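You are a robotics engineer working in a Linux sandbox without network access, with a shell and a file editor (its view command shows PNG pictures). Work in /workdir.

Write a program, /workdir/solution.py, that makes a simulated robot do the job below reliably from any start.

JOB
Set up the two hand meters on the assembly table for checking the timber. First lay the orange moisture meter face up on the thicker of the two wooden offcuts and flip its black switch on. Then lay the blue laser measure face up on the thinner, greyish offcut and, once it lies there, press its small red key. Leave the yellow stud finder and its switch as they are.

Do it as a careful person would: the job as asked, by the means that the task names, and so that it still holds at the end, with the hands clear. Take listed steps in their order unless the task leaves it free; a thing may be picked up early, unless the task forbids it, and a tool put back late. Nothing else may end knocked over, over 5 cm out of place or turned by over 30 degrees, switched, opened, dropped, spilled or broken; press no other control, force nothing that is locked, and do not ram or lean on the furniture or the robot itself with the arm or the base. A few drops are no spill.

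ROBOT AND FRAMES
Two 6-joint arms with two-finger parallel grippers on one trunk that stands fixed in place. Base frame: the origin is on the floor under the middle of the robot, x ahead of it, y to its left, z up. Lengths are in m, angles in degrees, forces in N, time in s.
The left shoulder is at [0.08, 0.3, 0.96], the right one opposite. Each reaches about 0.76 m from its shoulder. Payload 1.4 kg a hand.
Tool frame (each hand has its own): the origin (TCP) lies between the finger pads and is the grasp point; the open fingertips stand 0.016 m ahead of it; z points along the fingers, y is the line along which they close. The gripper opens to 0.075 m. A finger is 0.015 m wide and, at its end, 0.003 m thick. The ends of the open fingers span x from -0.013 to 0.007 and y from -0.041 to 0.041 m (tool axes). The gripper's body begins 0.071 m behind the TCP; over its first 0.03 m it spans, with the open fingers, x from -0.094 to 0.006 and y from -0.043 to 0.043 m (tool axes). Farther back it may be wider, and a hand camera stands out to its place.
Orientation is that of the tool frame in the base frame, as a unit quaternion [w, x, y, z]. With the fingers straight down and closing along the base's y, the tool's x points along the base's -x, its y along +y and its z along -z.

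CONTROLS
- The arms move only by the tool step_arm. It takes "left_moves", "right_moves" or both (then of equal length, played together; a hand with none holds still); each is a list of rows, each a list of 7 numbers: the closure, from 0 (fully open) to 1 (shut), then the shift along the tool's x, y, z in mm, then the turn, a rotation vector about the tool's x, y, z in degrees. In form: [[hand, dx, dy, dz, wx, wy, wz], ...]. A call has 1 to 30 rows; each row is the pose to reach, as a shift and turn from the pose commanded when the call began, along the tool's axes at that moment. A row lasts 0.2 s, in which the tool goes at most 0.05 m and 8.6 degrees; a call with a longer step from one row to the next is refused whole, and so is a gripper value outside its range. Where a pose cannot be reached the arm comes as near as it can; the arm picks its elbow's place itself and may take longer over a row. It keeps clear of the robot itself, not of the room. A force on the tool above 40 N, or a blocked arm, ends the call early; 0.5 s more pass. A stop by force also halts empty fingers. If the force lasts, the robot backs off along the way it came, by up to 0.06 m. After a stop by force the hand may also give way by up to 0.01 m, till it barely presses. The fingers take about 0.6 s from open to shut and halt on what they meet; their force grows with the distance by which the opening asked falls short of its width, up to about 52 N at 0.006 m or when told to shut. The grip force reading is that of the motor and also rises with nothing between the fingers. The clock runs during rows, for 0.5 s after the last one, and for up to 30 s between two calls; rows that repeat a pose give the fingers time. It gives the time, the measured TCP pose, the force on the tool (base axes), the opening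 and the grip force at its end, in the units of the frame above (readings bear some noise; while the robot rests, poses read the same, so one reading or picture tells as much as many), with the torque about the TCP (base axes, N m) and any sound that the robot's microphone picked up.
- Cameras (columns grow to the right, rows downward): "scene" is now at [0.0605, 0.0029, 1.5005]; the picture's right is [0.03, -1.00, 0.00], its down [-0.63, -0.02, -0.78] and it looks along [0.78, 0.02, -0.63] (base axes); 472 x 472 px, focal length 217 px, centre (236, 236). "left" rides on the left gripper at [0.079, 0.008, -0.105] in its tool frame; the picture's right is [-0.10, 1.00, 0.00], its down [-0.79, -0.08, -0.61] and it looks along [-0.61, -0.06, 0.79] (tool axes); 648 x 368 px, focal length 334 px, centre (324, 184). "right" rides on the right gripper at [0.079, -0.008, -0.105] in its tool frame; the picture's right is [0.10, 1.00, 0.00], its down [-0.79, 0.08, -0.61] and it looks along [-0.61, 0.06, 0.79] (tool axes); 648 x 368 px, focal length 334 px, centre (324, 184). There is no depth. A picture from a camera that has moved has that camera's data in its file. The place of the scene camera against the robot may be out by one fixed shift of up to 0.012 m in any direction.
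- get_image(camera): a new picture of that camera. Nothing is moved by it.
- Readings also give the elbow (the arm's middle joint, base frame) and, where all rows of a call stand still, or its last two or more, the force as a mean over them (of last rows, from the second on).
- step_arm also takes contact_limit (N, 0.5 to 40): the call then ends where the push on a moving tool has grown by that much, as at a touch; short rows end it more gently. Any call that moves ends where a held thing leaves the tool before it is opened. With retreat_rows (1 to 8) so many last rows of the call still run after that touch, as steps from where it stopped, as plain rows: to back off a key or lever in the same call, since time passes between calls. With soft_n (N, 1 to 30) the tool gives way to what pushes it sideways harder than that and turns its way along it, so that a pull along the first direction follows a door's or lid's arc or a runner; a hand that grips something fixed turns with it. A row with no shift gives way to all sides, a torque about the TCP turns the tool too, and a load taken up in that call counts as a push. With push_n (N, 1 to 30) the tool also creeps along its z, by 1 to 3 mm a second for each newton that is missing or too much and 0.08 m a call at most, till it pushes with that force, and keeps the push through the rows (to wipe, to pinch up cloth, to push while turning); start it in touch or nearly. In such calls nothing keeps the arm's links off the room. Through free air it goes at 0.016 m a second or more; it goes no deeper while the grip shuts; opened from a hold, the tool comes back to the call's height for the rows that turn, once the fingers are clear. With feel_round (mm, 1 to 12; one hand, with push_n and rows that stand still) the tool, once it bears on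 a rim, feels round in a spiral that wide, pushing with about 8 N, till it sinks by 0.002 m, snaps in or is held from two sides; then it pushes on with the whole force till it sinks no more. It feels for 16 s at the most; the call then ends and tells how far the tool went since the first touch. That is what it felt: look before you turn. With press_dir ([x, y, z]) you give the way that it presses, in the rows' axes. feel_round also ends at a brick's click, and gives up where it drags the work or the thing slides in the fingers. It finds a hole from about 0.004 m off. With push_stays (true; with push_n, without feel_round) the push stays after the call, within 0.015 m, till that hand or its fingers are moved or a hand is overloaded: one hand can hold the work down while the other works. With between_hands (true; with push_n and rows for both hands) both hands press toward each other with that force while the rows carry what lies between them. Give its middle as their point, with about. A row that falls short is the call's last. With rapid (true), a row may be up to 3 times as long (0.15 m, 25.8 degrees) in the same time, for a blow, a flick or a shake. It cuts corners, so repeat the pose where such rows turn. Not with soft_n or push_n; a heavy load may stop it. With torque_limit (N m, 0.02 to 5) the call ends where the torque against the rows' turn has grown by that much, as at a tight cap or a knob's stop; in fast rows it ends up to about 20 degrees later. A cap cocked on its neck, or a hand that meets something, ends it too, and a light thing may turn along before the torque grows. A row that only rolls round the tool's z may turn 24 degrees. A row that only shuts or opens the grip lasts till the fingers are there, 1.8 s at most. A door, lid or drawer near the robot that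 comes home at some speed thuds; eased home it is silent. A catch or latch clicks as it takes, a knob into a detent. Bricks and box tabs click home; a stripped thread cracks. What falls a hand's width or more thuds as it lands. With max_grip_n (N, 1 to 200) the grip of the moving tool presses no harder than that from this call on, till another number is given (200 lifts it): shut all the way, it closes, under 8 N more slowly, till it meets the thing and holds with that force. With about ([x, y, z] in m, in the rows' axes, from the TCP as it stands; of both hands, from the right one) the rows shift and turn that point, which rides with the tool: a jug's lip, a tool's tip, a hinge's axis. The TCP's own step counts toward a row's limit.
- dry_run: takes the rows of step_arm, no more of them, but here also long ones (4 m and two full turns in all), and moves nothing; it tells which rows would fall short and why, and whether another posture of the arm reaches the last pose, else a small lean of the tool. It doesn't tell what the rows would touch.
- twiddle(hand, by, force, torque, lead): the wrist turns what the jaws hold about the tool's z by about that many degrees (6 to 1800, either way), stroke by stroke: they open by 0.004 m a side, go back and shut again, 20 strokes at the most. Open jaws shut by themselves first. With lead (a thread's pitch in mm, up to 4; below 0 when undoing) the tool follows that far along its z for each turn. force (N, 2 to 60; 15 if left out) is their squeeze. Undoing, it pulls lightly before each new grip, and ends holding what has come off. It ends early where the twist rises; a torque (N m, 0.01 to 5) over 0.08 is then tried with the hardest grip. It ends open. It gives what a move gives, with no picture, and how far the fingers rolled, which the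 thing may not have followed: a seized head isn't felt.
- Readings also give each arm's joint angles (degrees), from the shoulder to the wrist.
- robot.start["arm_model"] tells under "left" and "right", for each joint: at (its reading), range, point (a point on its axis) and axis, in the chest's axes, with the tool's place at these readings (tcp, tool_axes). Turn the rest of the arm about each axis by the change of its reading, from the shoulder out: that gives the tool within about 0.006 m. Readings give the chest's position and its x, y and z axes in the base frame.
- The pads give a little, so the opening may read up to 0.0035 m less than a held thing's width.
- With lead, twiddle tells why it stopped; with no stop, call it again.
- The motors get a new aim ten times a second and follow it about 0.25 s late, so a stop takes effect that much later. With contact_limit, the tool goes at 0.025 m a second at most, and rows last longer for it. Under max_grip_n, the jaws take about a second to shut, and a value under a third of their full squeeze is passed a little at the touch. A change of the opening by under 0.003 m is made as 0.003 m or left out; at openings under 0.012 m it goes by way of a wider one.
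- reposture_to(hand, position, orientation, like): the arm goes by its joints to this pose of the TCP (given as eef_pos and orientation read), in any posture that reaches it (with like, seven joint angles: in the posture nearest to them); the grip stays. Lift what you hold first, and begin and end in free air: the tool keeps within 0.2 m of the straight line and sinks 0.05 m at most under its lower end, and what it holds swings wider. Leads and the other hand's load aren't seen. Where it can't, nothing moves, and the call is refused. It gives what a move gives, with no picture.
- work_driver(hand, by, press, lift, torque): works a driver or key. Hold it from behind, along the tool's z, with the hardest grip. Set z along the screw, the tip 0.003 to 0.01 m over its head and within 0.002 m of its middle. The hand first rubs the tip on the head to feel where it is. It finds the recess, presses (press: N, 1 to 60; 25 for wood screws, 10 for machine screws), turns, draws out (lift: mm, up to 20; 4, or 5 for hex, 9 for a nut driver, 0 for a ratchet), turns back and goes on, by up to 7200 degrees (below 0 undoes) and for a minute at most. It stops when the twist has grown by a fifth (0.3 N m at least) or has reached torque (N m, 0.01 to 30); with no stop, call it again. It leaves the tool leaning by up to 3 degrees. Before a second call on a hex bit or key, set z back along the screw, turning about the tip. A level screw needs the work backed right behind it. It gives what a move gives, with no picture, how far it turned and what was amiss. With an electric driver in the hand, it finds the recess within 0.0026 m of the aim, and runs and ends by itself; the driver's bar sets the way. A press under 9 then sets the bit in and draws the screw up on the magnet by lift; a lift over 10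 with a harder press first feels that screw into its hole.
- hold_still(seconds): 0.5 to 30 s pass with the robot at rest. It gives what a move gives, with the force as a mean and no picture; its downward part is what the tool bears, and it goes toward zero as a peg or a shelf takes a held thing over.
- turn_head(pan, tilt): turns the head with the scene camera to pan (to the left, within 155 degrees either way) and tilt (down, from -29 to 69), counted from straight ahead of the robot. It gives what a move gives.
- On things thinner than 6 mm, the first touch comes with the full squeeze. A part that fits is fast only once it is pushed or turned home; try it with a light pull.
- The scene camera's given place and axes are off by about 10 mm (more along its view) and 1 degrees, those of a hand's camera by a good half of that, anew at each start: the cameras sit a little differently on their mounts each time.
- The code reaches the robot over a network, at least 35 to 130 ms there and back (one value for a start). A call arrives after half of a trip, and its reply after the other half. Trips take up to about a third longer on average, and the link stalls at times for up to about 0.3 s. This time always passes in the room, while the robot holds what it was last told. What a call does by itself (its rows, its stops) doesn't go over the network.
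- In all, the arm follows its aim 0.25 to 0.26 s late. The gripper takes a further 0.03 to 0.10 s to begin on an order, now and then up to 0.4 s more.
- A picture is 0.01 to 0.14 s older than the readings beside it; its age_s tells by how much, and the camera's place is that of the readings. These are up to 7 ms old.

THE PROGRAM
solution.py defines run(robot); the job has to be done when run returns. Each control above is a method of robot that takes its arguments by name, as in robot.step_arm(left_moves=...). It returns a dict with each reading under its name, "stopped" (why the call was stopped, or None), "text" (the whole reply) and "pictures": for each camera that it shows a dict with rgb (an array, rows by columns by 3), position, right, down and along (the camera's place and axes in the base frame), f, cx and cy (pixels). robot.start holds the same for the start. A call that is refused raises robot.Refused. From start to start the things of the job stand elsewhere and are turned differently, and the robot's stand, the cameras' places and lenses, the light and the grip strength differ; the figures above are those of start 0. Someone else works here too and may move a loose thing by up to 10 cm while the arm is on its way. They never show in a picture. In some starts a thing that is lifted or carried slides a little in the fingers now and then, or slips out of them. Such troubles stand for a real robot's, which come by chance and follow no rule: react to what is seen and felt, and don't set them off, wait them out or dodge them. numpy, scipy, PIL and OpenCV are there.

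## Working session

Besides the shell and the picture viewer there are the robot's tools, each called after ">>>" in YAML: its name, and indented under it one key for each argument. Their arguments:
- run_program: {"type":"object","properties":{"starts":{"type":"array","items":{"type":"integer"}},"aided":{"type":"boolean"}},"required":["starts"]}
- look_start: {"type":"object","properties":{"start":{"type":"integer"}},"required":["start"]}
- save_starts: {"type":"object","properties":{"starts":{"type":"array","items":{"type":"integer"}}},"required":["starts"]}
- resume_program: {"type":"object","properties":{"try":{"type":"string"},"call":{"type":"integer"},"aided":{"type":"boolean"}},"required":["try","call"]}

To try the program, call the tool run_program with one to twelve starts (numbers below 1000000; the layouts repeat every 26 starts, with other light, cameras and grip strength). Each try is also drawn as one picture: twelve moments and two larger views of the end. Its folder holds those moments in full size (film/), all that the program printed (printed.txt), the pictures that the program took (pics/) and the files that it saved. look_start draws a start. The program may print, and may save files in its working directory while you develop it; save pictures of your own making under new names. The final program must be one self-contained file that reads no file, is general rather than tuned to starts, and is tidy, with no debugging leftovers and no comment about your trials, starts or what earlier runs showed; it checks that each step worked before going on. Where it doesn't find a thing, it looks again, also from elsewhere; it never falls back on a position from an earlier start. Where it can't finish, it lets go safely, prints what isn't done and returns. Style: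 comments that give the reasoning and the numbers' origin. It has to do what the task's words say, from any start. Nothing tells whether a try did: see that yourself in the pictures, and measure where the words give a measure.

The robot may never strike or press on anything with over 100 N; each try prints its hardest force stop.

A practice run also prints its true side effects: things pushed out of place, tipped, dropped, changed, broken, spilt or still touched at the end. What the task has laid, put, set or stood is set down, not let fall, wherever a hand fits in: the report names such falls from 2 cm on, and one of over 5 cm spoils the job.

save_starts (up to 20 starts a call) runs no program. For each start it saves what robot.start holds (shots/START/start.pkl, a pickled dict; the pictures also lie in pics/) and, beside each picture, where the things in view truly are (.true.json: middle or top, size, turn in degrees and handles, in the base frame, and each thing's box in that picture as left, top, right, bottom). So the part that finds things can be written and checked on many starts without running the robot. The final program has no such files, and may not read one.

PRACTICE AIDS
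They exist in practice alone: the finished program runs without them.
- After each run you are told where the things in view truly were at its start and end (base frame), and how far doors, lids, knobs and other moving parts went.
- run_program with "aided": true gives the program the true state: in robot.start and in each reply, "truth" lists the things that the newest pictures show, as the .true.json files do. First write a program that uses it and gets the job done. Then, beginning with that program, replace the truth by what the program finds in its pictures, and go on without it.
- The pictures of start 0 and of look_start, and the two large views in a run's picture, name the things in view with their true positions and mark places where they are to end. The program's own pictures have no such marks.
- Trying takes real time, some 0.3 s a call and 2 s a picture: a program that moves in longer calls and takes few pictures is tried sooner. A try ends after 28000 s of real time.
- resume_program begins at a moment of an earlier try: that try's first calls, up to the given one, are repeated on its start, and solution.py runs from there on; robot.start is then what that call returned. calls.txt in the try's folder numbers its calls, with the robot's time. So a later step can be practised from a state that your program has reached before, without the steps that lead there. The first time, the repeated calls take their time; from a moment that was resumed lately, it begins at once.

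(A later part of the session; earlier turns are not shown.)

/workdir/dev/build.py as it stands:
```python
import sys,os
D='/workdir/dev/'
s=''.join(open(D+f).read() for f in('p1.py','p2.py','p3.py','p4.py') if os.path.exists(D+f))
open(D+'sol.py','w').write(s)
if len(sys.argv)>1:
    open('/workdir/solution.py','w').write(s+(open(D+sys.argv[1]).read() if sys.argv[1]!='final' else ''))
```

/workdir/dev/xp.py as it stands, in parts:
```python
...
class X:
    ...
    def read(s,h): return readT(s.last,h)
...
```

View /workdir/runs/031_start255/film.png

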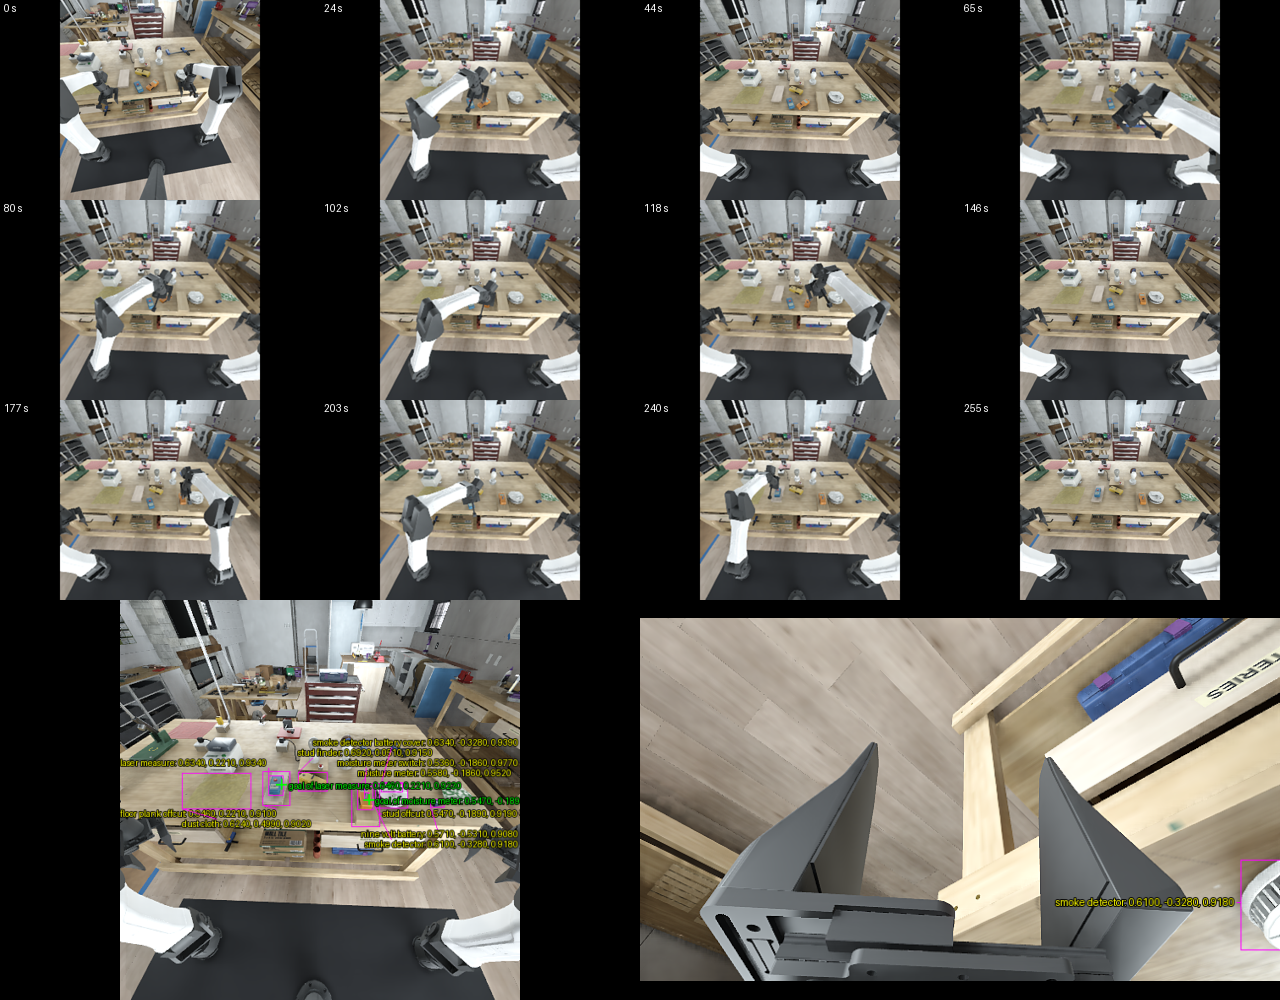

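```bash
cd /workdir && grep -vE "fit #|follow q" runs/031_start256/log.txt | sed -n '12,75p' | cut -c1-150 | sed 's/  */ /g'; echo; grep -vE "follow q" runs/031_start255/log.txt | awk '/SETBACK #13/,/SURVEY #2[6-9]/' | cut -c1-150 | sed 's/  */ /g'; grep -A7 "SURVEY #2[6-9]" runs/031_start255/log.txt | cut -c1-100
```

```text
 stud (0.724 0.073 0.900 y60 up 0) 
 smoke (0.608 -0.251 0.900 y0 up 0) 
 plan cost 5.2 right grip [-20. 0. 19.] tilt 40 lean 0 skew 9 open 75 goal (0.588 -0.101 0.938 y-0 up 0)
 #7 r travel<come_up n22 lift 0.0 miss [1.2 0.5 1.7] D 0.486 gap 75.0
 look (0.584 0.032 0.900 y32 up 0) E [ 0. 0. -11.] [-5.2 2.6 -0. ]
 plan cost 4.0 right grip [-20. 0. 19.] tilt 40 lean 0 skew 9 open 75 goal (0.574 -0.095 0.938 y-0 up 0)
 >> pick
 #9 r travel<line_up n4 lift 0.0 miss [ 0. -1. -1.3] D 0.460 gap 75.0
 look (0.586 0.028 0.900 y32 up 0) E [ 0. -0. -15.5] [-5.4 2.3 0. ]
 #11 r go<line_up n1 lift 0.0 miss [-0.8 -0.3 -4.5] D 0.460 gap 75.0
 look (0.585 0.029 0.900 y33 up 0) E [ 0. 0. -15.6] [-5. 2.9 0. ]
 #13 r go<pick n5 lift 0.0 miss [-0.4 0.8 1.5] D 0.473 gap 75.0
 #14 grip 39 -> 48.2
 #15 r go<hover n5 lift 1.7 miss [ 1.3 0.6 -0.4] D 0.485 gap 48.2
 #16 r go<hover n6 lift 1.7 miss [ 1.1 -2.3 -3. ] D 0.443 gap 48.2
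 CHECK #17 q 0.54 [0. 2.4] (0.575 -0.098 0.900 y-0 up 0) 
 #18 r go<hover n1 lift 1.7 miss [0. 0.3 0.7] D 0.446 gap 48.2
 #19 r go<hover n2 lift 1.7 miss [ 1.3 -0.5 -2.3] D 0.435 gap 48.2
 >> touch_down
 #20 r go<touch_down n4 lift 1.7 miss [ 0. 1. -0.3] D 0.428 gap 48.2
 #21 r touch_down<f n4 lift -1.2 miss [3.1 2.3 6.1] D 0.426 gap 48.0
 #22 r go<hover n2 lift 1.7 miss [-1.2 0.1 1.3] D 0.434 gap 48.0
 #23 r go<hover n3 lift 1.7 miss [-0.1 1.7 -1. ] D 0.456 gap 48.0
 >> touch_down
 #24 r go<touch_down n5 lift 1.7 miss [0.1 0.4 0.7] D 0.452 gap 48.0
 #25 r touch_down<f n4 lift -1.2 miss [5.2 3.2 6.4] D 0.448 gap 47.8
 #26 r go<hover n2 lift 1.7 miss [-0. 0. 2.] D 0.457 gap 47.8
 #27 r go<hover n2 lift 1.7 miss [-1.1 -0.1 -3.8] D 0.444 gap 47.8
 >> touch_down
 #28 r go<touch_down n4 lift 1.7 miss [0.3 0.7 1.4] D 0.439 gap 47.8
 #29 r touch_down<f n4 lift -1.2 miss [3.9 2.2 5.9] D 0.436 gap 47.8
 #30 r relax<release n3 lift 0.0 miss [0.2 0.7 1.4] D 0.436 gap 47.8
 #31 grip 66 -> 65.8
 #32 r go<withdraw n4 lift 0.0 miss [-0.7 -1.2 -0.7] D 0.431 gap 65.8
 #33 r travel<park n6 lift 0.0 miss [-1.6 -1. -1.4] D 0.420 gap 65.8
 #34 r park<survey n13 lift 0.0 miss [-1.4 -1.2 -2.4] D 0.395 gap 74.9
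SURVEY #36 shift [-12.8 3.1 0. ] 
 thin (0.690 0.300 0.900 y37 up 0) 
 thick (0.575 -0.098 0.900 y-0 up 0) 
 moist (0.578 -0.097 0.938 y5 up 0) 
 laser (0.505 0.140 0.900 y9 up 0) 
 stud (0.715 0.074 0.900 y64 up 0) 
 smoke (0.595 -0.248 0.900 y0 up 0) 
 #37 r travel<come_up n16 lift 0.0 miss [5. 0.8 1.6] D 0.494 gap 74.9
 look (0.581 -0.096 0.938 y1 up 0) E [ -0. 0. -10.7] [-2.7 3.7 -0. ]
 LEVER -25.0 None None
 >> work_lever
 #39 r travel<line_up n6 lift 0.0 miss [ 0.2 -0.5 -0.8] D 0.478 gap 74.9
SETBACK #40 the moisture meter has been moved 
 #41 r travel<park n6 lift 0.0 miss [-2.3 -1.5 -0.6] D 0.417 gap 74.9
 #42 r park<survey n13 lift 0.0 miss [-2.7 1.3 -3.6] D 0.388 gap 74.9
SURVEY #44 shift [-10.1 3.6 0. ] 
 thin (0.693 0.301 0.900 y37 up 0) 
 thick (0.577 -0.097 0.900 y-0 up 0) 
 moist (0.608 -0.108 0.939 y3 up 0) 
 laser (0.508 0.141 0.900 y9 up 0) 
 stud (0.717 0.074 0.900 y64 up 0) 
 smoke (0.597 -0.247 0.900 y0 up 0) 
 #45 r travel<come_up n16 lift 0.0 miss [4.3 0. 0.2] D 0.483 gap 74.9
 look (0.610 -0.107 0.938 y0 up 0) E [ 0. 0. -13.1] [-2.4 3.3 0. ]
 LEVER -25.0 None None
 >> work_lever
 #47 r travel<line_up n6 lift 0.0 miss [2.9 0.6 2.8] D 0.485 gap 74.9
 look (0.607 -0.100 0.938 y0 up 0) E [ -0. 0. -13.] [-1.2 3.7 0. ]

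SETBACK #13 stopped in row 5 (left hand): the held thing left the tool; the commanded pose is now the measured one 
 #14 l go<withdraw n4 lift 0.0 miss [ 0.6 -0.2 -1.6] D 0.382 gap 39.0
 #15 l travel<park n7 lift 0.0 miss [-1.1 -0.6 2. ] D 0.422 gap 39.0
 #16 l park<survey n13 lift 0.0 miss [-0.4 -1. -2.8] D 0.389 gap 75.0
 ANCHOR #17 True [-0.3 -0.3 -2.7]
SURVEY #19 shift [ -3.7 -23. 0. ] 
 thin (0.646 0.228 0.900 y3 up 0) 
 thick (0.551 -0.188 0.900 y1 up 0) 
 moist (0.515 -0.022 0.900 y-47 up 0) 
 laser (0.519 0.093 0.900 y-157 up 0) 
 stud (0.685 0.056 0.900 y61 up 0) 
 smoke (0.611 -0.328 0.900 y0 up 0) 
 plan cost 7.3 right grip [ 0. 0. 23.] tilt 46 lean 8 skew 9 open 75 goal (0.551 -0.188 0.938 y1 up 0)
 #20 r travel<come_up n18 lift 0.0 miss [ 1.8 0.6 -2. ] D 0.485 gap 75.0
 fit #21 q 0.88 seen 1.00 (0.511 -0.019 0.902 y-45 up 0)
 fit #21 q 0.88 seen 1.00 (0.511 -0.019 0.902 y-45 up 0)
 look (0.512 -0.020 0.900 y-45 up 0) E [-0. -0. -1.3] [-0.5 -0.1 0. ]
 plan cost 6.6 right grip [ 0. 0. 23.] tilt 46 lean 8 skew 9 open 75 goal (0.548 -0.186 0.938 y1 up 0)
 >> pick
 #22 r travel<line_up n13 lift 0.0 miss [1.3 1.3 0.4] D 0.485 gap 75.0
 fit #23 q 0.14 seen 1.00 (0.552 -0.045 0.902 y-64 up 0)
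 fit #23 q 0.81 seen 1.00 (0.586 -0.046 0.896 y-46 up 1)
SETBACK #23 the moisture meter has been moved 
 #24 r go<withdraw n4 lift 0.0 miss [ 3.9 5.4 -1.8] D 0.505 gap 75.0
 #25 r travel<park n16 lift 0.0 miss [-0.6 -0.7 -0.6] D 0.423 gap 75.0
 #26 r park<survey n17 lift 0.0 miss [0.8 0.2 1. ] D 0.393 gap 75.0
SURVEY #28 shift [ -6.6 -21.1 0. ] 
SURVEY #28 shift [ -6.6 -21.1   0. ] 
   thin  (0.643 0.230 0.900 y3 up 0)  
   thick (0.548 -0.186 0.900 y1 up 0)  
   moist (0.586 -0.044 0.900 y-46 up 0)  
   laser (0.516 0.095 0.900 y-159 up 0)  
   stud  (0.681 0.057 0.900 y61 up 0)  
   smoke (0.608 -0.326 0.900 y0 up 0) 
  plan cost 11.5 left grip [-20.   0.  19.] tilt 40 lean 0 skew 0 open 75 goal (0.542 -0.061 0.900 y
```

```bash
cd /workdir/dev && python3 build.py final && python3 -m py_compile /workdir/solution.py && (python3 -m pyflakes /workdir/solution.py 2>&1 | head); wc /workdir/solution.py; awk 'length>122' /workdir/solution.py | wc -l; grep -nE "open\(|pickle|truth|trial|start [0-9]|TODO|debug" /workdir/solution.py; grep -n "print(" /workdir/solution.py; cat p2.py p3.py
```

```text
python3.13: No module named pyflakes
 1697 11685 88500 /workdir/solution.py
0
1287:    """Where a meter that seems to lie on the table is, if in truth it lies as high as the offcut's top."""
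1687:            print(f"Setback: {setback}.")
1695:            print(f"While stopping: {setback}.")
1697:        print(f"Not done: the {name} is not set up on the {BASES[name]}.")


# ---------------------------------------------------------------- kinematics

# Link lengths and ranges follow the robot's arm model. The six joints that move are: swing and lean at the shoulder,
# the elbow, and pitch, side and roll at the wrist.
HANDS = {"left": 1, "right": -1}
UPPER_ARM, FOREARM, FOREARM_BEND = 0.264, np.hypot(0.245, 0.06), np.arctan2(0.06, 0.245)
SHOULDER_OUT, WRIST_LINK, WRIST_TO_TCP = 0.02, 0.074, np.array([0.044, 0.0, 0.1663])
FULL_STRETCH = 0.505                     # 0.011 m short of a straight arm, which leaves some travel to aim beyond a pose
WRIST_RANGE = np.radians([83, 83, 113])  # 5 degrees inside the stops, for the same reason
# Measured on the joints: how far friction leaves each behind its aim, and its stiffness (N m per rad).
PLAY = np.radians([0.21, 0.75, 0.54, 0.5, 0.34, 0.32])
STIFFNESS = np.array([80.0, 80.0, 80.0, 10.0, 10.0, 10.0])


def shoulder(hand):
    return np.array([0.06, 0.3 * HANDS[hand], 0.96])


def tool(position, heading, tilt):
    """Tool pose with level jaws, the fingers leaning from straight down toward the heading."""
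    return frame(turn("z", heading) @ turn("y", 180 - tilt), position)


def joints(hand, poses):
    """Joint angles (rad) for tool poses, and the distance from shoulder to wrist that they need."""
    wrist = poses[..., :3, 3] - poses[..., :3, :3] @ WRIST_TO_TCP - shoulder(hand)
    swing = np.arctan2(wrist[..., 1], wrist[..., 0])
    c, s = np.cos(swing), np.sin(swing)
    x, z = (np.stack([c * v[..., 0] + s * v[..., 1], c * v[..., 1] - s * v[..., 0], v[..., 2]], -1)
            for v in (poses[..., :3, 0], poses[..., :3, 2]))
    side, out = np.arcsin(z[..., 1].clip(-1, 1)), np.arctan2(z[..., 0], -z[..., 2])
    unrolled = np.stack([-np.cos(out), 0 * out, -np.sin(out)], -1)
    roll = np.arctan2((x * np.cross(z, unrolled)).sum(-1), (x * unrolled).sum(-1))
    ahead = np.hypot(wrist[..., 0], wrist[..., 1]) - SHOULDER_OUT - WRIST_LINK * np.sin(out)
    above = wrist[..., 2] + WRIST_LINK * np.cos(out)
    stretch = np.hypot(ahead, above)
    lean = np.arctan2(ahead, above) - np.arccos(
        ((UPPER_ARM ** 2 + stretch ** 2 - FOREARM ** 2) / (2 * UPPER_ARM * stretch)).clip(-1, 1))
    elbow = FOREARM_BEND + np.arccos(
        ((stretch ** 2 - UPPER_ARM ** 2 - FOREARM ** 2) / (2 * UPPER_ARM * FOREARM)).clip(-1, 1))
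    return np.stack([swing, lean, elbow, np.pi - out - lean - elbow, side, roll], -1), stretch


def tool_at(hand, angles):
    """Tool pose for joint angles (rad)."""
    swing, lean, elbow, pitch, side, roll = angles
    fore, out = lean + elbow - FOREARM_BEND, np.pi - lean - elbow - pitch
    wrist = np.array([SHOULDER_OUT + UPPER_ARM * np.sin(lean) + FOREARM * np.sin(fore) + WRIST_LINK * np.sin(out), 0,
                      UPPER_ARM * np.cos(lean) + FOREARM * np.cos(fore) - WRIST_LINK * np.cos(out)])
    z = np.array([np.cos(side) * np.sin(out), np.sin(side), -np.cos(side) * np.cos(out)])
    x = np.array([-np.cos(out), 0, -np.sin(out)])
    x = np.cos(roll) * x + np.sin(roll) * np.cross(z, x)
    axes = np.c_[x, np.cross(z, x), z]
    return flat(*shoulder(hand), np.degrees(swing)) @ frame(axes, wrist + axes @ WRIST_TO_TCP)


def strain(hand, poses):
    """0 for an easy pose, 1 near the end of the reach or of a wrist joint, then steep, and infinite beyond."""
    angles, stretch = joints(hand, poses)
    spare = np.minimum((FULL_STRETCH - stretch) / 0.015, (WRIST_RANGE - np.abs(angles[..., 3:])).min(-1) / 0.1)
    return np.where((spare > -0.5) & (stretch > 0.2), (1 - spare).clip(0) ** 2 + 25 * (-spare).clip(0), np.inf)


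def difference(a, b):
    """Shift and rotation vector that lead from pose a to pose b, in a's axes."""
    step = inv(a) @ b
    return np.r_[step[:3, 3], Rotation.from_matrix(step[:3, :3]).as_rotvec()]


def line(a, b, step=0.03, degrees=5.5):
    """Evenly spaced poses after a, up to b. A row lasts 0.2 s, so the step sets the speed."""
    six = difference(a, b)
    count = int(max(1, np.ceil(np.linalg.norm(six[:3]) / step), np.ceil(np.degrees(np.linalg.norm(six[3:])) / degrees)))
    return [a @ nudge(six * k / count) for k in range(1, count + 1)]


# ---------------------------------------------------------------- planning

# The things lie near the end of the arms' reach, so grips and places are chosen together, by least cost. Costs are
# squares of deviations from the ideal, each scaled so that 1 is a mild nuisance; what cannot be done is infinite.

MOISTURE, LASER, FINDER = "moisture meter", "laser measure", "stud finder"
THICK, THIN, DETECTOR = "thick offcut", "thin offcut", "smoke detector"
BASES = {MOISTURE: THICK, LASER: THIN}
GRIP_HEIGHT = 0.019  # the fingertips reach up to 0.0157 m below the TCP, so they stay 0.003 m off the support
APPROACH = 0.07      # straight last stretch to a grip; from its start the hand camera sees the whole meter
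HEADROOM = 0.02      # a carried meter stays this far above what it crosses: enough for the arm's sag, yet a short fall

# Points on the hand in the tool frame: one finger (y from its pad), then the gripper's body and the camera.
FINGER_POINTS = np.array([(x, y, z) for z, back, thick in ((14, -3, 3), (4, -12, 4.5), (-8, -22, 6.5), (-25, -36, 13),
                                                           (-45, -52, 27))
                          for x in np.linspace(back, 7, 3) for y in (0, thick)]) / 1000
HAND_POINTS = np.vstack([lattice([-0.094, -0.044, 0.006], np.linspace(-0.06, 0.06, 7), [-0.071]),
                         lattice([0.066, 0.092], [-0.022, 0, 0.022], [-0.124, -0.098]),
                         lattice([0.035, 0.055], [-0.015, 0.015], [-0.11])])
TABLE = (frame(pos=(0.93, 0, TABLE_Z - 0.1)), np.array([0.52, 2.0, 0.1]))


def finger_points(gap):
    return np.vstack([finger(FINGER_POINTS, side, gap) for side in (-1, 1)])


def boxes_of(name, pose):
    """The thing as boxes: (pose of the middle, half size)."""
    if name in OFFCUTS:
        parts = [OFFCUTS[name].hull]
    elif name == DETECTOR:
        parts = [lattice([-0.065, 0.065], [-0.065, 0.065], [0, 0.047])]
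    else:
        parts = [METERS[name].hull, METERS[name].knob]
    return [(pose @ frame(pos=(p.max(0) + p.min(0)) / 2), np.ptp(p, axis=0) / 2) for p in parts]


def obstacles(world, without=None):
    return [box for name, pose in world.items() if name != without for box in boxes_of(name, pose)]


def clearance(poses, points, boxes):
    """Least distance (up to 0.05 m) of the points, carried by each of the poses, from the boxes."""
    least = np.full(poses.shape[:-2], 0.05)
    for pose, half in boxes:
        local = inv(pose) @ poses
        beyond = np.abs(points @ np.swapaxes(local[..., :3, :3], -1, -2) + local[..., None, :3, 3]) - half
        least = np.minimum(least, (np.linalg.norm(beyond.clip(0), axis=-1) + beyond.max(-1).clip(max=0)).min(-1))
    return least


def hand_clearance(poses, gap, boxes):
    """Room round the hand. The fingertips may come as near to the table as they like, short of touching it."""
    fingers = finger_points(gap)
    room = np.minimum(clearance(poses, fingers, boxes), clearance(poses, HAND_POINTS, boxes + [TABLE]))
    return np.where(clearance(poses, fingers, [TABLE]) > 0, room, room.clip(max=0))


def crowding(room):
    """Cost of having less than 0.01 m of room, about twice the error of the arm's aim."""
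    return np.where(room > 0.001, ((0.010 - room).clip(0) / 0.004) ** 2, np.inf)


def raised(poses, rise):
    """Tool poses lifted, and drawn back a little so that the arm needs no more reach."""
    ahead = np.cross(poses[..., :3, 1], UP)
    return shifted(poses, np.asarray(rise)[..., None] * (UP - 0.35 * ahead))


def body_points(name):
    length, width, height = METERS[name].size
    return lattice(np.linspace(-length, length, 9) / 2, [-width / 2, 0, width / 2], [0.001, height - 0.001])


Grips = namedtuple("Grips", "held picks costs width")


def make_grips(alongs, height, width, attitude=np.eye(4)):
    """Tool poses in the frame of a meter that lies in this attitude, with costs that favour a plain grip.

    The jaws may close up to 17 degrees askew of the meter, which then turns square to them, and may lean by 15.
    Both widen what the short arms can reach. `held` is each grip once shut, `picks` its skewed forms.
    """
    choices = np.array([(heading, along, tilt, lean) for heading in (0, 180) for along in alongs
                        for tilt in range(10, 53, 6) for lean in (-15, -8, 0, 8, 15)])
    held = np.array([frame(turn("x", lean), (along, 0, height + 0.0005 * abs(lean))) @ tool((0, 0, 0), heading, tilt)
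                     for heading, along, tilt, lean in choices])
    pads, skews = held[:, :3, 3] - 0.015 * held[:, :3, 2], np.array([0, -9, 9, -17, 17])
    picks = np.array([shifted(flat(0, 0, 0, skew) @ shifted(held, -pads), pads) for skew in skews])
    costs = (((choices[:, 1:] - (0, 30, 0)) / (0.02, 18, 5.5)) ** 2).sum(1) + (skews[:, None] / 8) ** 2
    return Grips(inv(attitude) @ held, inv(attitude) @ picks, costs, width)


def flat_grips(name):
    return make_grips(np.arange(-0.03, 0.031, 0.01), GRIP_HEIGHT, METERS[name].size[1])


def reach_costs(arm, poses, grips, rise):
    """Matrix (pose, grip): what it takes to hold the meter there and to lift it off."""
    tools = poses[:, None] @ grips
    return np.maximum(arm.strain(tools), arm.strain(raised(tools, rise)))


PINCH_RADIUS = 0.021  # from the hinge, on a lever 0.026 m long: the fingertips stay clear of the meter's face
PINCH_TILTS = np.arange(12, 64, 3)  # any flatter and the hand camera would meet the offcut


def pinch(heading, tilt, lean):
    """Tool pose in the meter's frame that holds the lever at this lean."""
    return tool(LEVER_PIVOT + turn("y", lean) @ (PINCH_RADIUS * UP), heading, tilt)


def offcut_goals(world, name, arms):
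    """Places for the meter on its offcut, with costs that favour the middle, no overhang and a switch in reach."""
    base = BASES[name]
    states = lattice(np.arange(-0.05, 0.051, 0.0125), [0], np.arange(0, 360, 10.0))
    local = flat_poses(np.c_[states[:, :2], np.full(len(states), OFFCUTS[base].height), states[:, 2]])
    extent = np.abs(body_points(name) @ np.swapaxes(local[:, :3, :3], 1, 2) + local[:, None, :3, 3])[..., :2].max(1)
    costs = (extent + 0.012 - OFFCUT_HALF).clip(0).sum(1) / 0.006 + (states[:, 0] / 0.035) ** 2
    goals = world[base] @ local
    if name == MOISTURE:
        pinches = np.array([[pinch(heading, tilt, 0) for tilt in PINCH_TILTS] for heading in (0, 180)])
        tilts = np.max([(arm.strain(goals[:, None, None] @ pinches) < 1).sum(2).max(1) for arm in arms], 0)
        costs = costs + np.where(tilts > 2, ((8 - tilts).clip(0) / 1.5) ** 2, np.inf)
    return goals, costs


def table_spots(world, name, front):
    """Free places on the table between the offcuts, well behind `front`, with costs that favour the roomy ones."""
    ys = sorted(world[base][1, 3] for base in OFFCUTS)
    states = lattice(np.arange(front + 0.055, 0.68, 0.025), np.arange(ys[0], ys[1], 0.025), np.arange(0, 360, 15.0))
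    spots = flat_poses(np.c_[states[:, :2], np.full(len(states), TABLE_Z), states[:, 2]])
    room = clearance(spots, body_points(name), obstacles(world, name))
    return spots[room > 0.018], ((0.04 - room[room > 0.018]).clip(0) / 0.012) ** 2


def carry_path(world, name, arm, start, end, grip):
    """Tool poses over start and over end, between which the meter just clears what lies in the way, or None."""
    boxes, held = obstacles(world, name), apply(inv(grip), body_points(name))
    lowest = [apply(pose, held)[:, 2].min() for pose in (start, end)]
    for level in max(lowest) + HEADROOM + np.arange(0, 0.07, 0.01):
        up, over = raised(start, level - lowest[0]), raised(end, level - lowest[1])
        across = np.array([up] + line(up, over, 0.02))
        if not np.isfinite(arm.strain(across)).all():
            break
        if clearance(across, held, boxes).min() > HEADROOM - 0.004 and hand_clearance(across, 0.05, boxes).min() > 0.008:
            return up, over
    return None


def can_deliver(world, name, arm, start, end, grip):
    opening = np.abs(grip[:3, 1]) @ METERS[name].size + 0.014
    room = hand_clearance(np.array([end, backed(end, 0.03)]), opening, obstacles(world, name))
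    return room.min() > 0.003 and carry_path(world, name, arm, start, end, grip) is not None


def pick_options(world, name, arm, grips, rise):
    """For every grip the cheapest way to close it on the meter: cost, tool pose in the meter's frame and opening."""
    tools = world[name] @ grips.picks
    costs = grips.costs + arm.strain(backed(tools, APPROACH)) \
        + np.maximum(arm.strain(tools), arm.strain(raised(tools, rise)))
    chosen = costs < 25
    stops = np.array([backed(tools[chosen], share * APPROACH) for share in (0, 0.35, 1)])
    openings = np.array([min(grips.width + 0.028, OPEN_GAP), grips.width + 0.014])
    room = np.zeros((2,) + costs.shape)
    room[:, chosen] = [hand_clearance(stops, opening, obstacles(world)).min(0) for opening in openings]
    costs = costs + crowding(room.max(0))
    best = costs.argmin(0), np.arange(len(grips.held))
    return costs[best], grips.picks[best], openings[room.argmax(0)[best]]


Route = namedtuple("Route", "cost arm pick opening width grip goal")


def best_route(world, name, movers, grips, goals, goal_costs):
    """Cheapest way for one of the arms to take the meter to one of the goals, or None."""
    pose = world[name]
    turned = wrap(np.degrees(np.arctan2(goals[:, 1, 0], goals[:, 0, 0])) - yaw_of(pose))
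    goal_costs = goal_costs + (turned / 90) ** 2 + np.linalg.norm((goals - pose)[:, :2, 3], axis=1) / 0.1
    kept = np.argsort(goal_costs)[:500]
    goals, goal_costs, options = goals[kept], goal_costs[kept], []
    for arm in movers:
        rise = (goals[:, 2, 3] - pose[2, 3]).max(initial=0) + HEADROOM
        costs, picks, openings = pick_options(world, name, arm, grips, rise)
        usable = np.flatnonzero(np.isfinite(costs))
        total = costs[usable] + reach_costs(arm, goals, grips.held[usable], HEADROOM) + goal_costs[:, None]
        for k in np.argsort(total, axis=None)[:600]:
            goal, grip = k // len(usable), usable[k % len(usable)]
            options.append(Route(total.flat[k], arm, picks[grip], openings[grip], grips.width, grips.held[grip],
                                 goals[goal]))
    return next((route for route in sorted(options, key=lambda route: route.cost) if np.isfinite(route.cost)
                 and can_deliver(world, name, route.arm, pose @ route.pick, route.goal @ route.grip, route.grip)), None)


def best_goal(world, name, arm, start, grip, goals, costs):
    """Cheapest of the goals for a meter that is already in the hand, or None."""
    costs = costs + reach_costs(arm, goals, grip[None], HEADROOM)[:, 0] \
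        + np.linalg.norm((goals @ grip - start)[:, :2, 3], axis=1) / 0.1
    return next((goals[k] for k in np.argsort(costs)[:100]
                 if np.isfinite(costs[k]) and can_deliver(world, name, arm, start, goals[k] @ grip, grip)), None)


def handy_spots(world, name, front, arms):
    """Table spots, their costs raised by what it takes to go on from there to the offcut."""
    spots, spot_costs = table_spots(world, name, front)
    goals, costs = offcut_goals(world, name, arms)
    grips = flat_grips(name)
    plain, rise = grips.costs[0] < 3, OFFCUTS[BASES[name]].height + HEADROOM
    onward = np.full(len(spots), np.inf)
    for arm in arms:
        lay = grips.costs[0, plain] + (reach_costs(arm, goals, grips.held[plain], HEADROOM) + costs[:, None]).min(0)
        onward = np.minimum(onward, (reach_costs(arm, spots, grips.held[plain], rise) + lay).min(1))
    return spots, spot_costs + onward


def plan_move(world, name, front, arms, movers):
    """The meter's next move: onto its offcut, or first to a handier spot if no one grip serves both ends well."""
    meter, roll = METERS[name], roll_of(world[name])
    if abs(roll) > 68:
        # On its side it is taken by its face and back, near the display, away from switch and key. Let go at a
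        # roll of 45 degrees, well short of the 68 at which it balances, it tips 0.016 m onward onto its back.
        side = np.sign(roll)
        grips = make_grips([0.012, 0.022, 0.032], 0.035, meter.size[2], meter.rolled(90 * side))
        control = boxes_of(name, np.eye(4))[1:]
        grips.costs[:] += crowding(clearance(grips.held, finger_points(grips.width), control) - 0.002)
        spots, costs = handy_spots(world, name, front, arms)
        tipping = shifted(meter.rolled(45 * side), (0, -0.016 * side, 0))
        return best_route(world, name, movers, grips, spots @ tipping, costs)
    grips, second_pick = flat_grips(name), 8  # a second pick costs as much as a clearly awkward grip
    direct = best_route(world, name, movers, grips, *offcut_goals(world, name, arms))
    if direct and direct.cost < second_pick + 4:
        return direct
    spots, costs = handy_spots(world, name, front, arms)
    via = best_route(world, name, movers, grips, spots, costs + second_pick)
    return min(filter(None, (direct, via)), key=lambda route: route.cost, default=None)


def pinch_range(world, arm, heading):
    """Tool tilts at which the hand can hold the lever, at either end of its throw."""
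    poses = world[MOISTURE] @ np.array([[pinch(heading, tilt, lean) for tilt in PINCH_TILTS]
                                        for lean in (-LEVER_THROW, LEVER_THROW)])
    boxes = obstacles(world, MOISTURE) + boxes_of(MOISTURE, world[MOISTURE])[:1] + [TABLE]
    return PINCH_TILTS[((arm.strain(poses) < 5) & (clearance(poses, HAND_POINTS, boxes) > 0.008)).all(0)]


def plan_switch(world, movers):
    """The arm, and its heading in the meter's frame, that allow the longest strokes, or None."""
    plans = [(arm, heading) for arm in movers for heading in (0, 180)]
    plan = max(plans, key=lambda plan: len(pinch_range(world, *plan)))
    return plan if len(pinch_range(world, *plan)) > 2 else None


def plan_key(world, movers):
    """The arm, and its pose in the laser measure's frame, that put the shut fingertips on the key, or None."""
    key, options = apply(world[LASER], KEY_TOP), []
    for arm in movers:
        for aside, tilt, _ in lattice(np.arange(-30, 31, 15), np.arange(22, 62, 4), [0]):
            pose = tool(key, arm.bearing(key) + aside, tilt) @ frame(pos=-FINGERTIP)
            room = clearance(shifted(pose, -0.005 * UP), HAND_POINTS, obstacles(world) + [TABLE])
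            cost = arm.strain(pose) + arm.strain(backed(pose, 0.05)) + crowding(room - 0.005) \
                + ((tilt - 25) / 15) ** 2 + (aside / 30) ** 2
            options.append((cost, arm, inv(world[LASER]) @ pose))
    cost, arm, local = min(options, key=lambda option: option[0])
    return (arm, local) if np.isfinite(cost) else None


def look_pose(world, name, arm):
    """Tool pose that shows the whole meter below the fingers, from as steep as the arm allows and not end-on."""
    middle = apply(world[name], METERS[name].middle)
    aside, tilts, _ = lattice(np.arange(-45, 46, 5), np.arange(18, 64, 3), [0]).T
    headings = arm.bearing(middle) + aside
    poses = np.array([tool(middle, *angles) for angles in zip(headings, tilts)]) @ frame(pos=(0.03, 0, -0.15))
    end_on = (28 - np.abs(wrap(headings - yaw_of(world[name]), 180))).clip(0)
    costs = arm.strain(poses).clip(max=20) + tilts / 30 + (aside / 40) ** 2 + end_on / 8 \
        + crowding(hand_clearance(poses, OPEN_GAP, obstacles(world)) - 0.015).clip(max=20)
    return poses[costs.argmin()]
```

```bash
cd /workdir/dev && sed -i 's/if in truth it lies as high as/if it really lies as high as/' p4.py && python3 build.py final && cp p[1-4].py old/v10/ && cp /workdir/solution.py old/v10/final.py && python3 - <<'E'
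import ast,builtins
src=open('/workdir/solution.py').read();t=ast.parse(src)
defs=set()
for n in t.body:
    if isinstance(n,(ast.FunctionDef,ast.ClassDef)): defs.add(n.name)
    elif isinstance(n,ast.Assign):
        for x in n.targets:
            defs|={y.id for y in ast.walk(x) if isinstance(y,ast.Name)}
    elif isinstance(n,(ast.Import,ast.ImportFrom)): defs|={a.asname or a.name for a in n.names}
used={n.id for n in ast.walk(t) if isinstance(n,ast.Name) and isinstance(n.ctx,ast.Load)}
stored={n.id for n in ast.walk(t) if isinstance(n,ast.Name) and isinstance(n.ctx,ast.Store)}|{n.arg for n in ast.walk(t) if isinstance(n,ast.arg)}|{n.name for n in ast.walk(t) if isinstance(n,(ast.FunctionDef,ast.ExceptHandler))}
print('unused',defs-used,'undefined',used-defs-stored-set(dir(builtins)))
meth={n.name for c in t.body if isinstance(c,ast.ClassDef) for n in c.body if isinstance(n,ast.FunctionDef)}
attrs={n.attr for n in ast.walk(t) if isinstance(n,ast.Attribute) and isinstance(n.ctx,ast.Load)}
print('unused methods',meth-attrs,'attrs',{n.attr for n in ast.walk(t) if isinstance(n,ast.Attribute) and isinstance(n.ctx,ast.Store)}-attrs)
E
md5sum /workdir/solution.py
```

```text
unused set() undefined set()
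unused methods {'__init__'} attrs set()
c97b24afe8dc6ca0e2e0e1cc6229fd17  /workdir/solution.py
```

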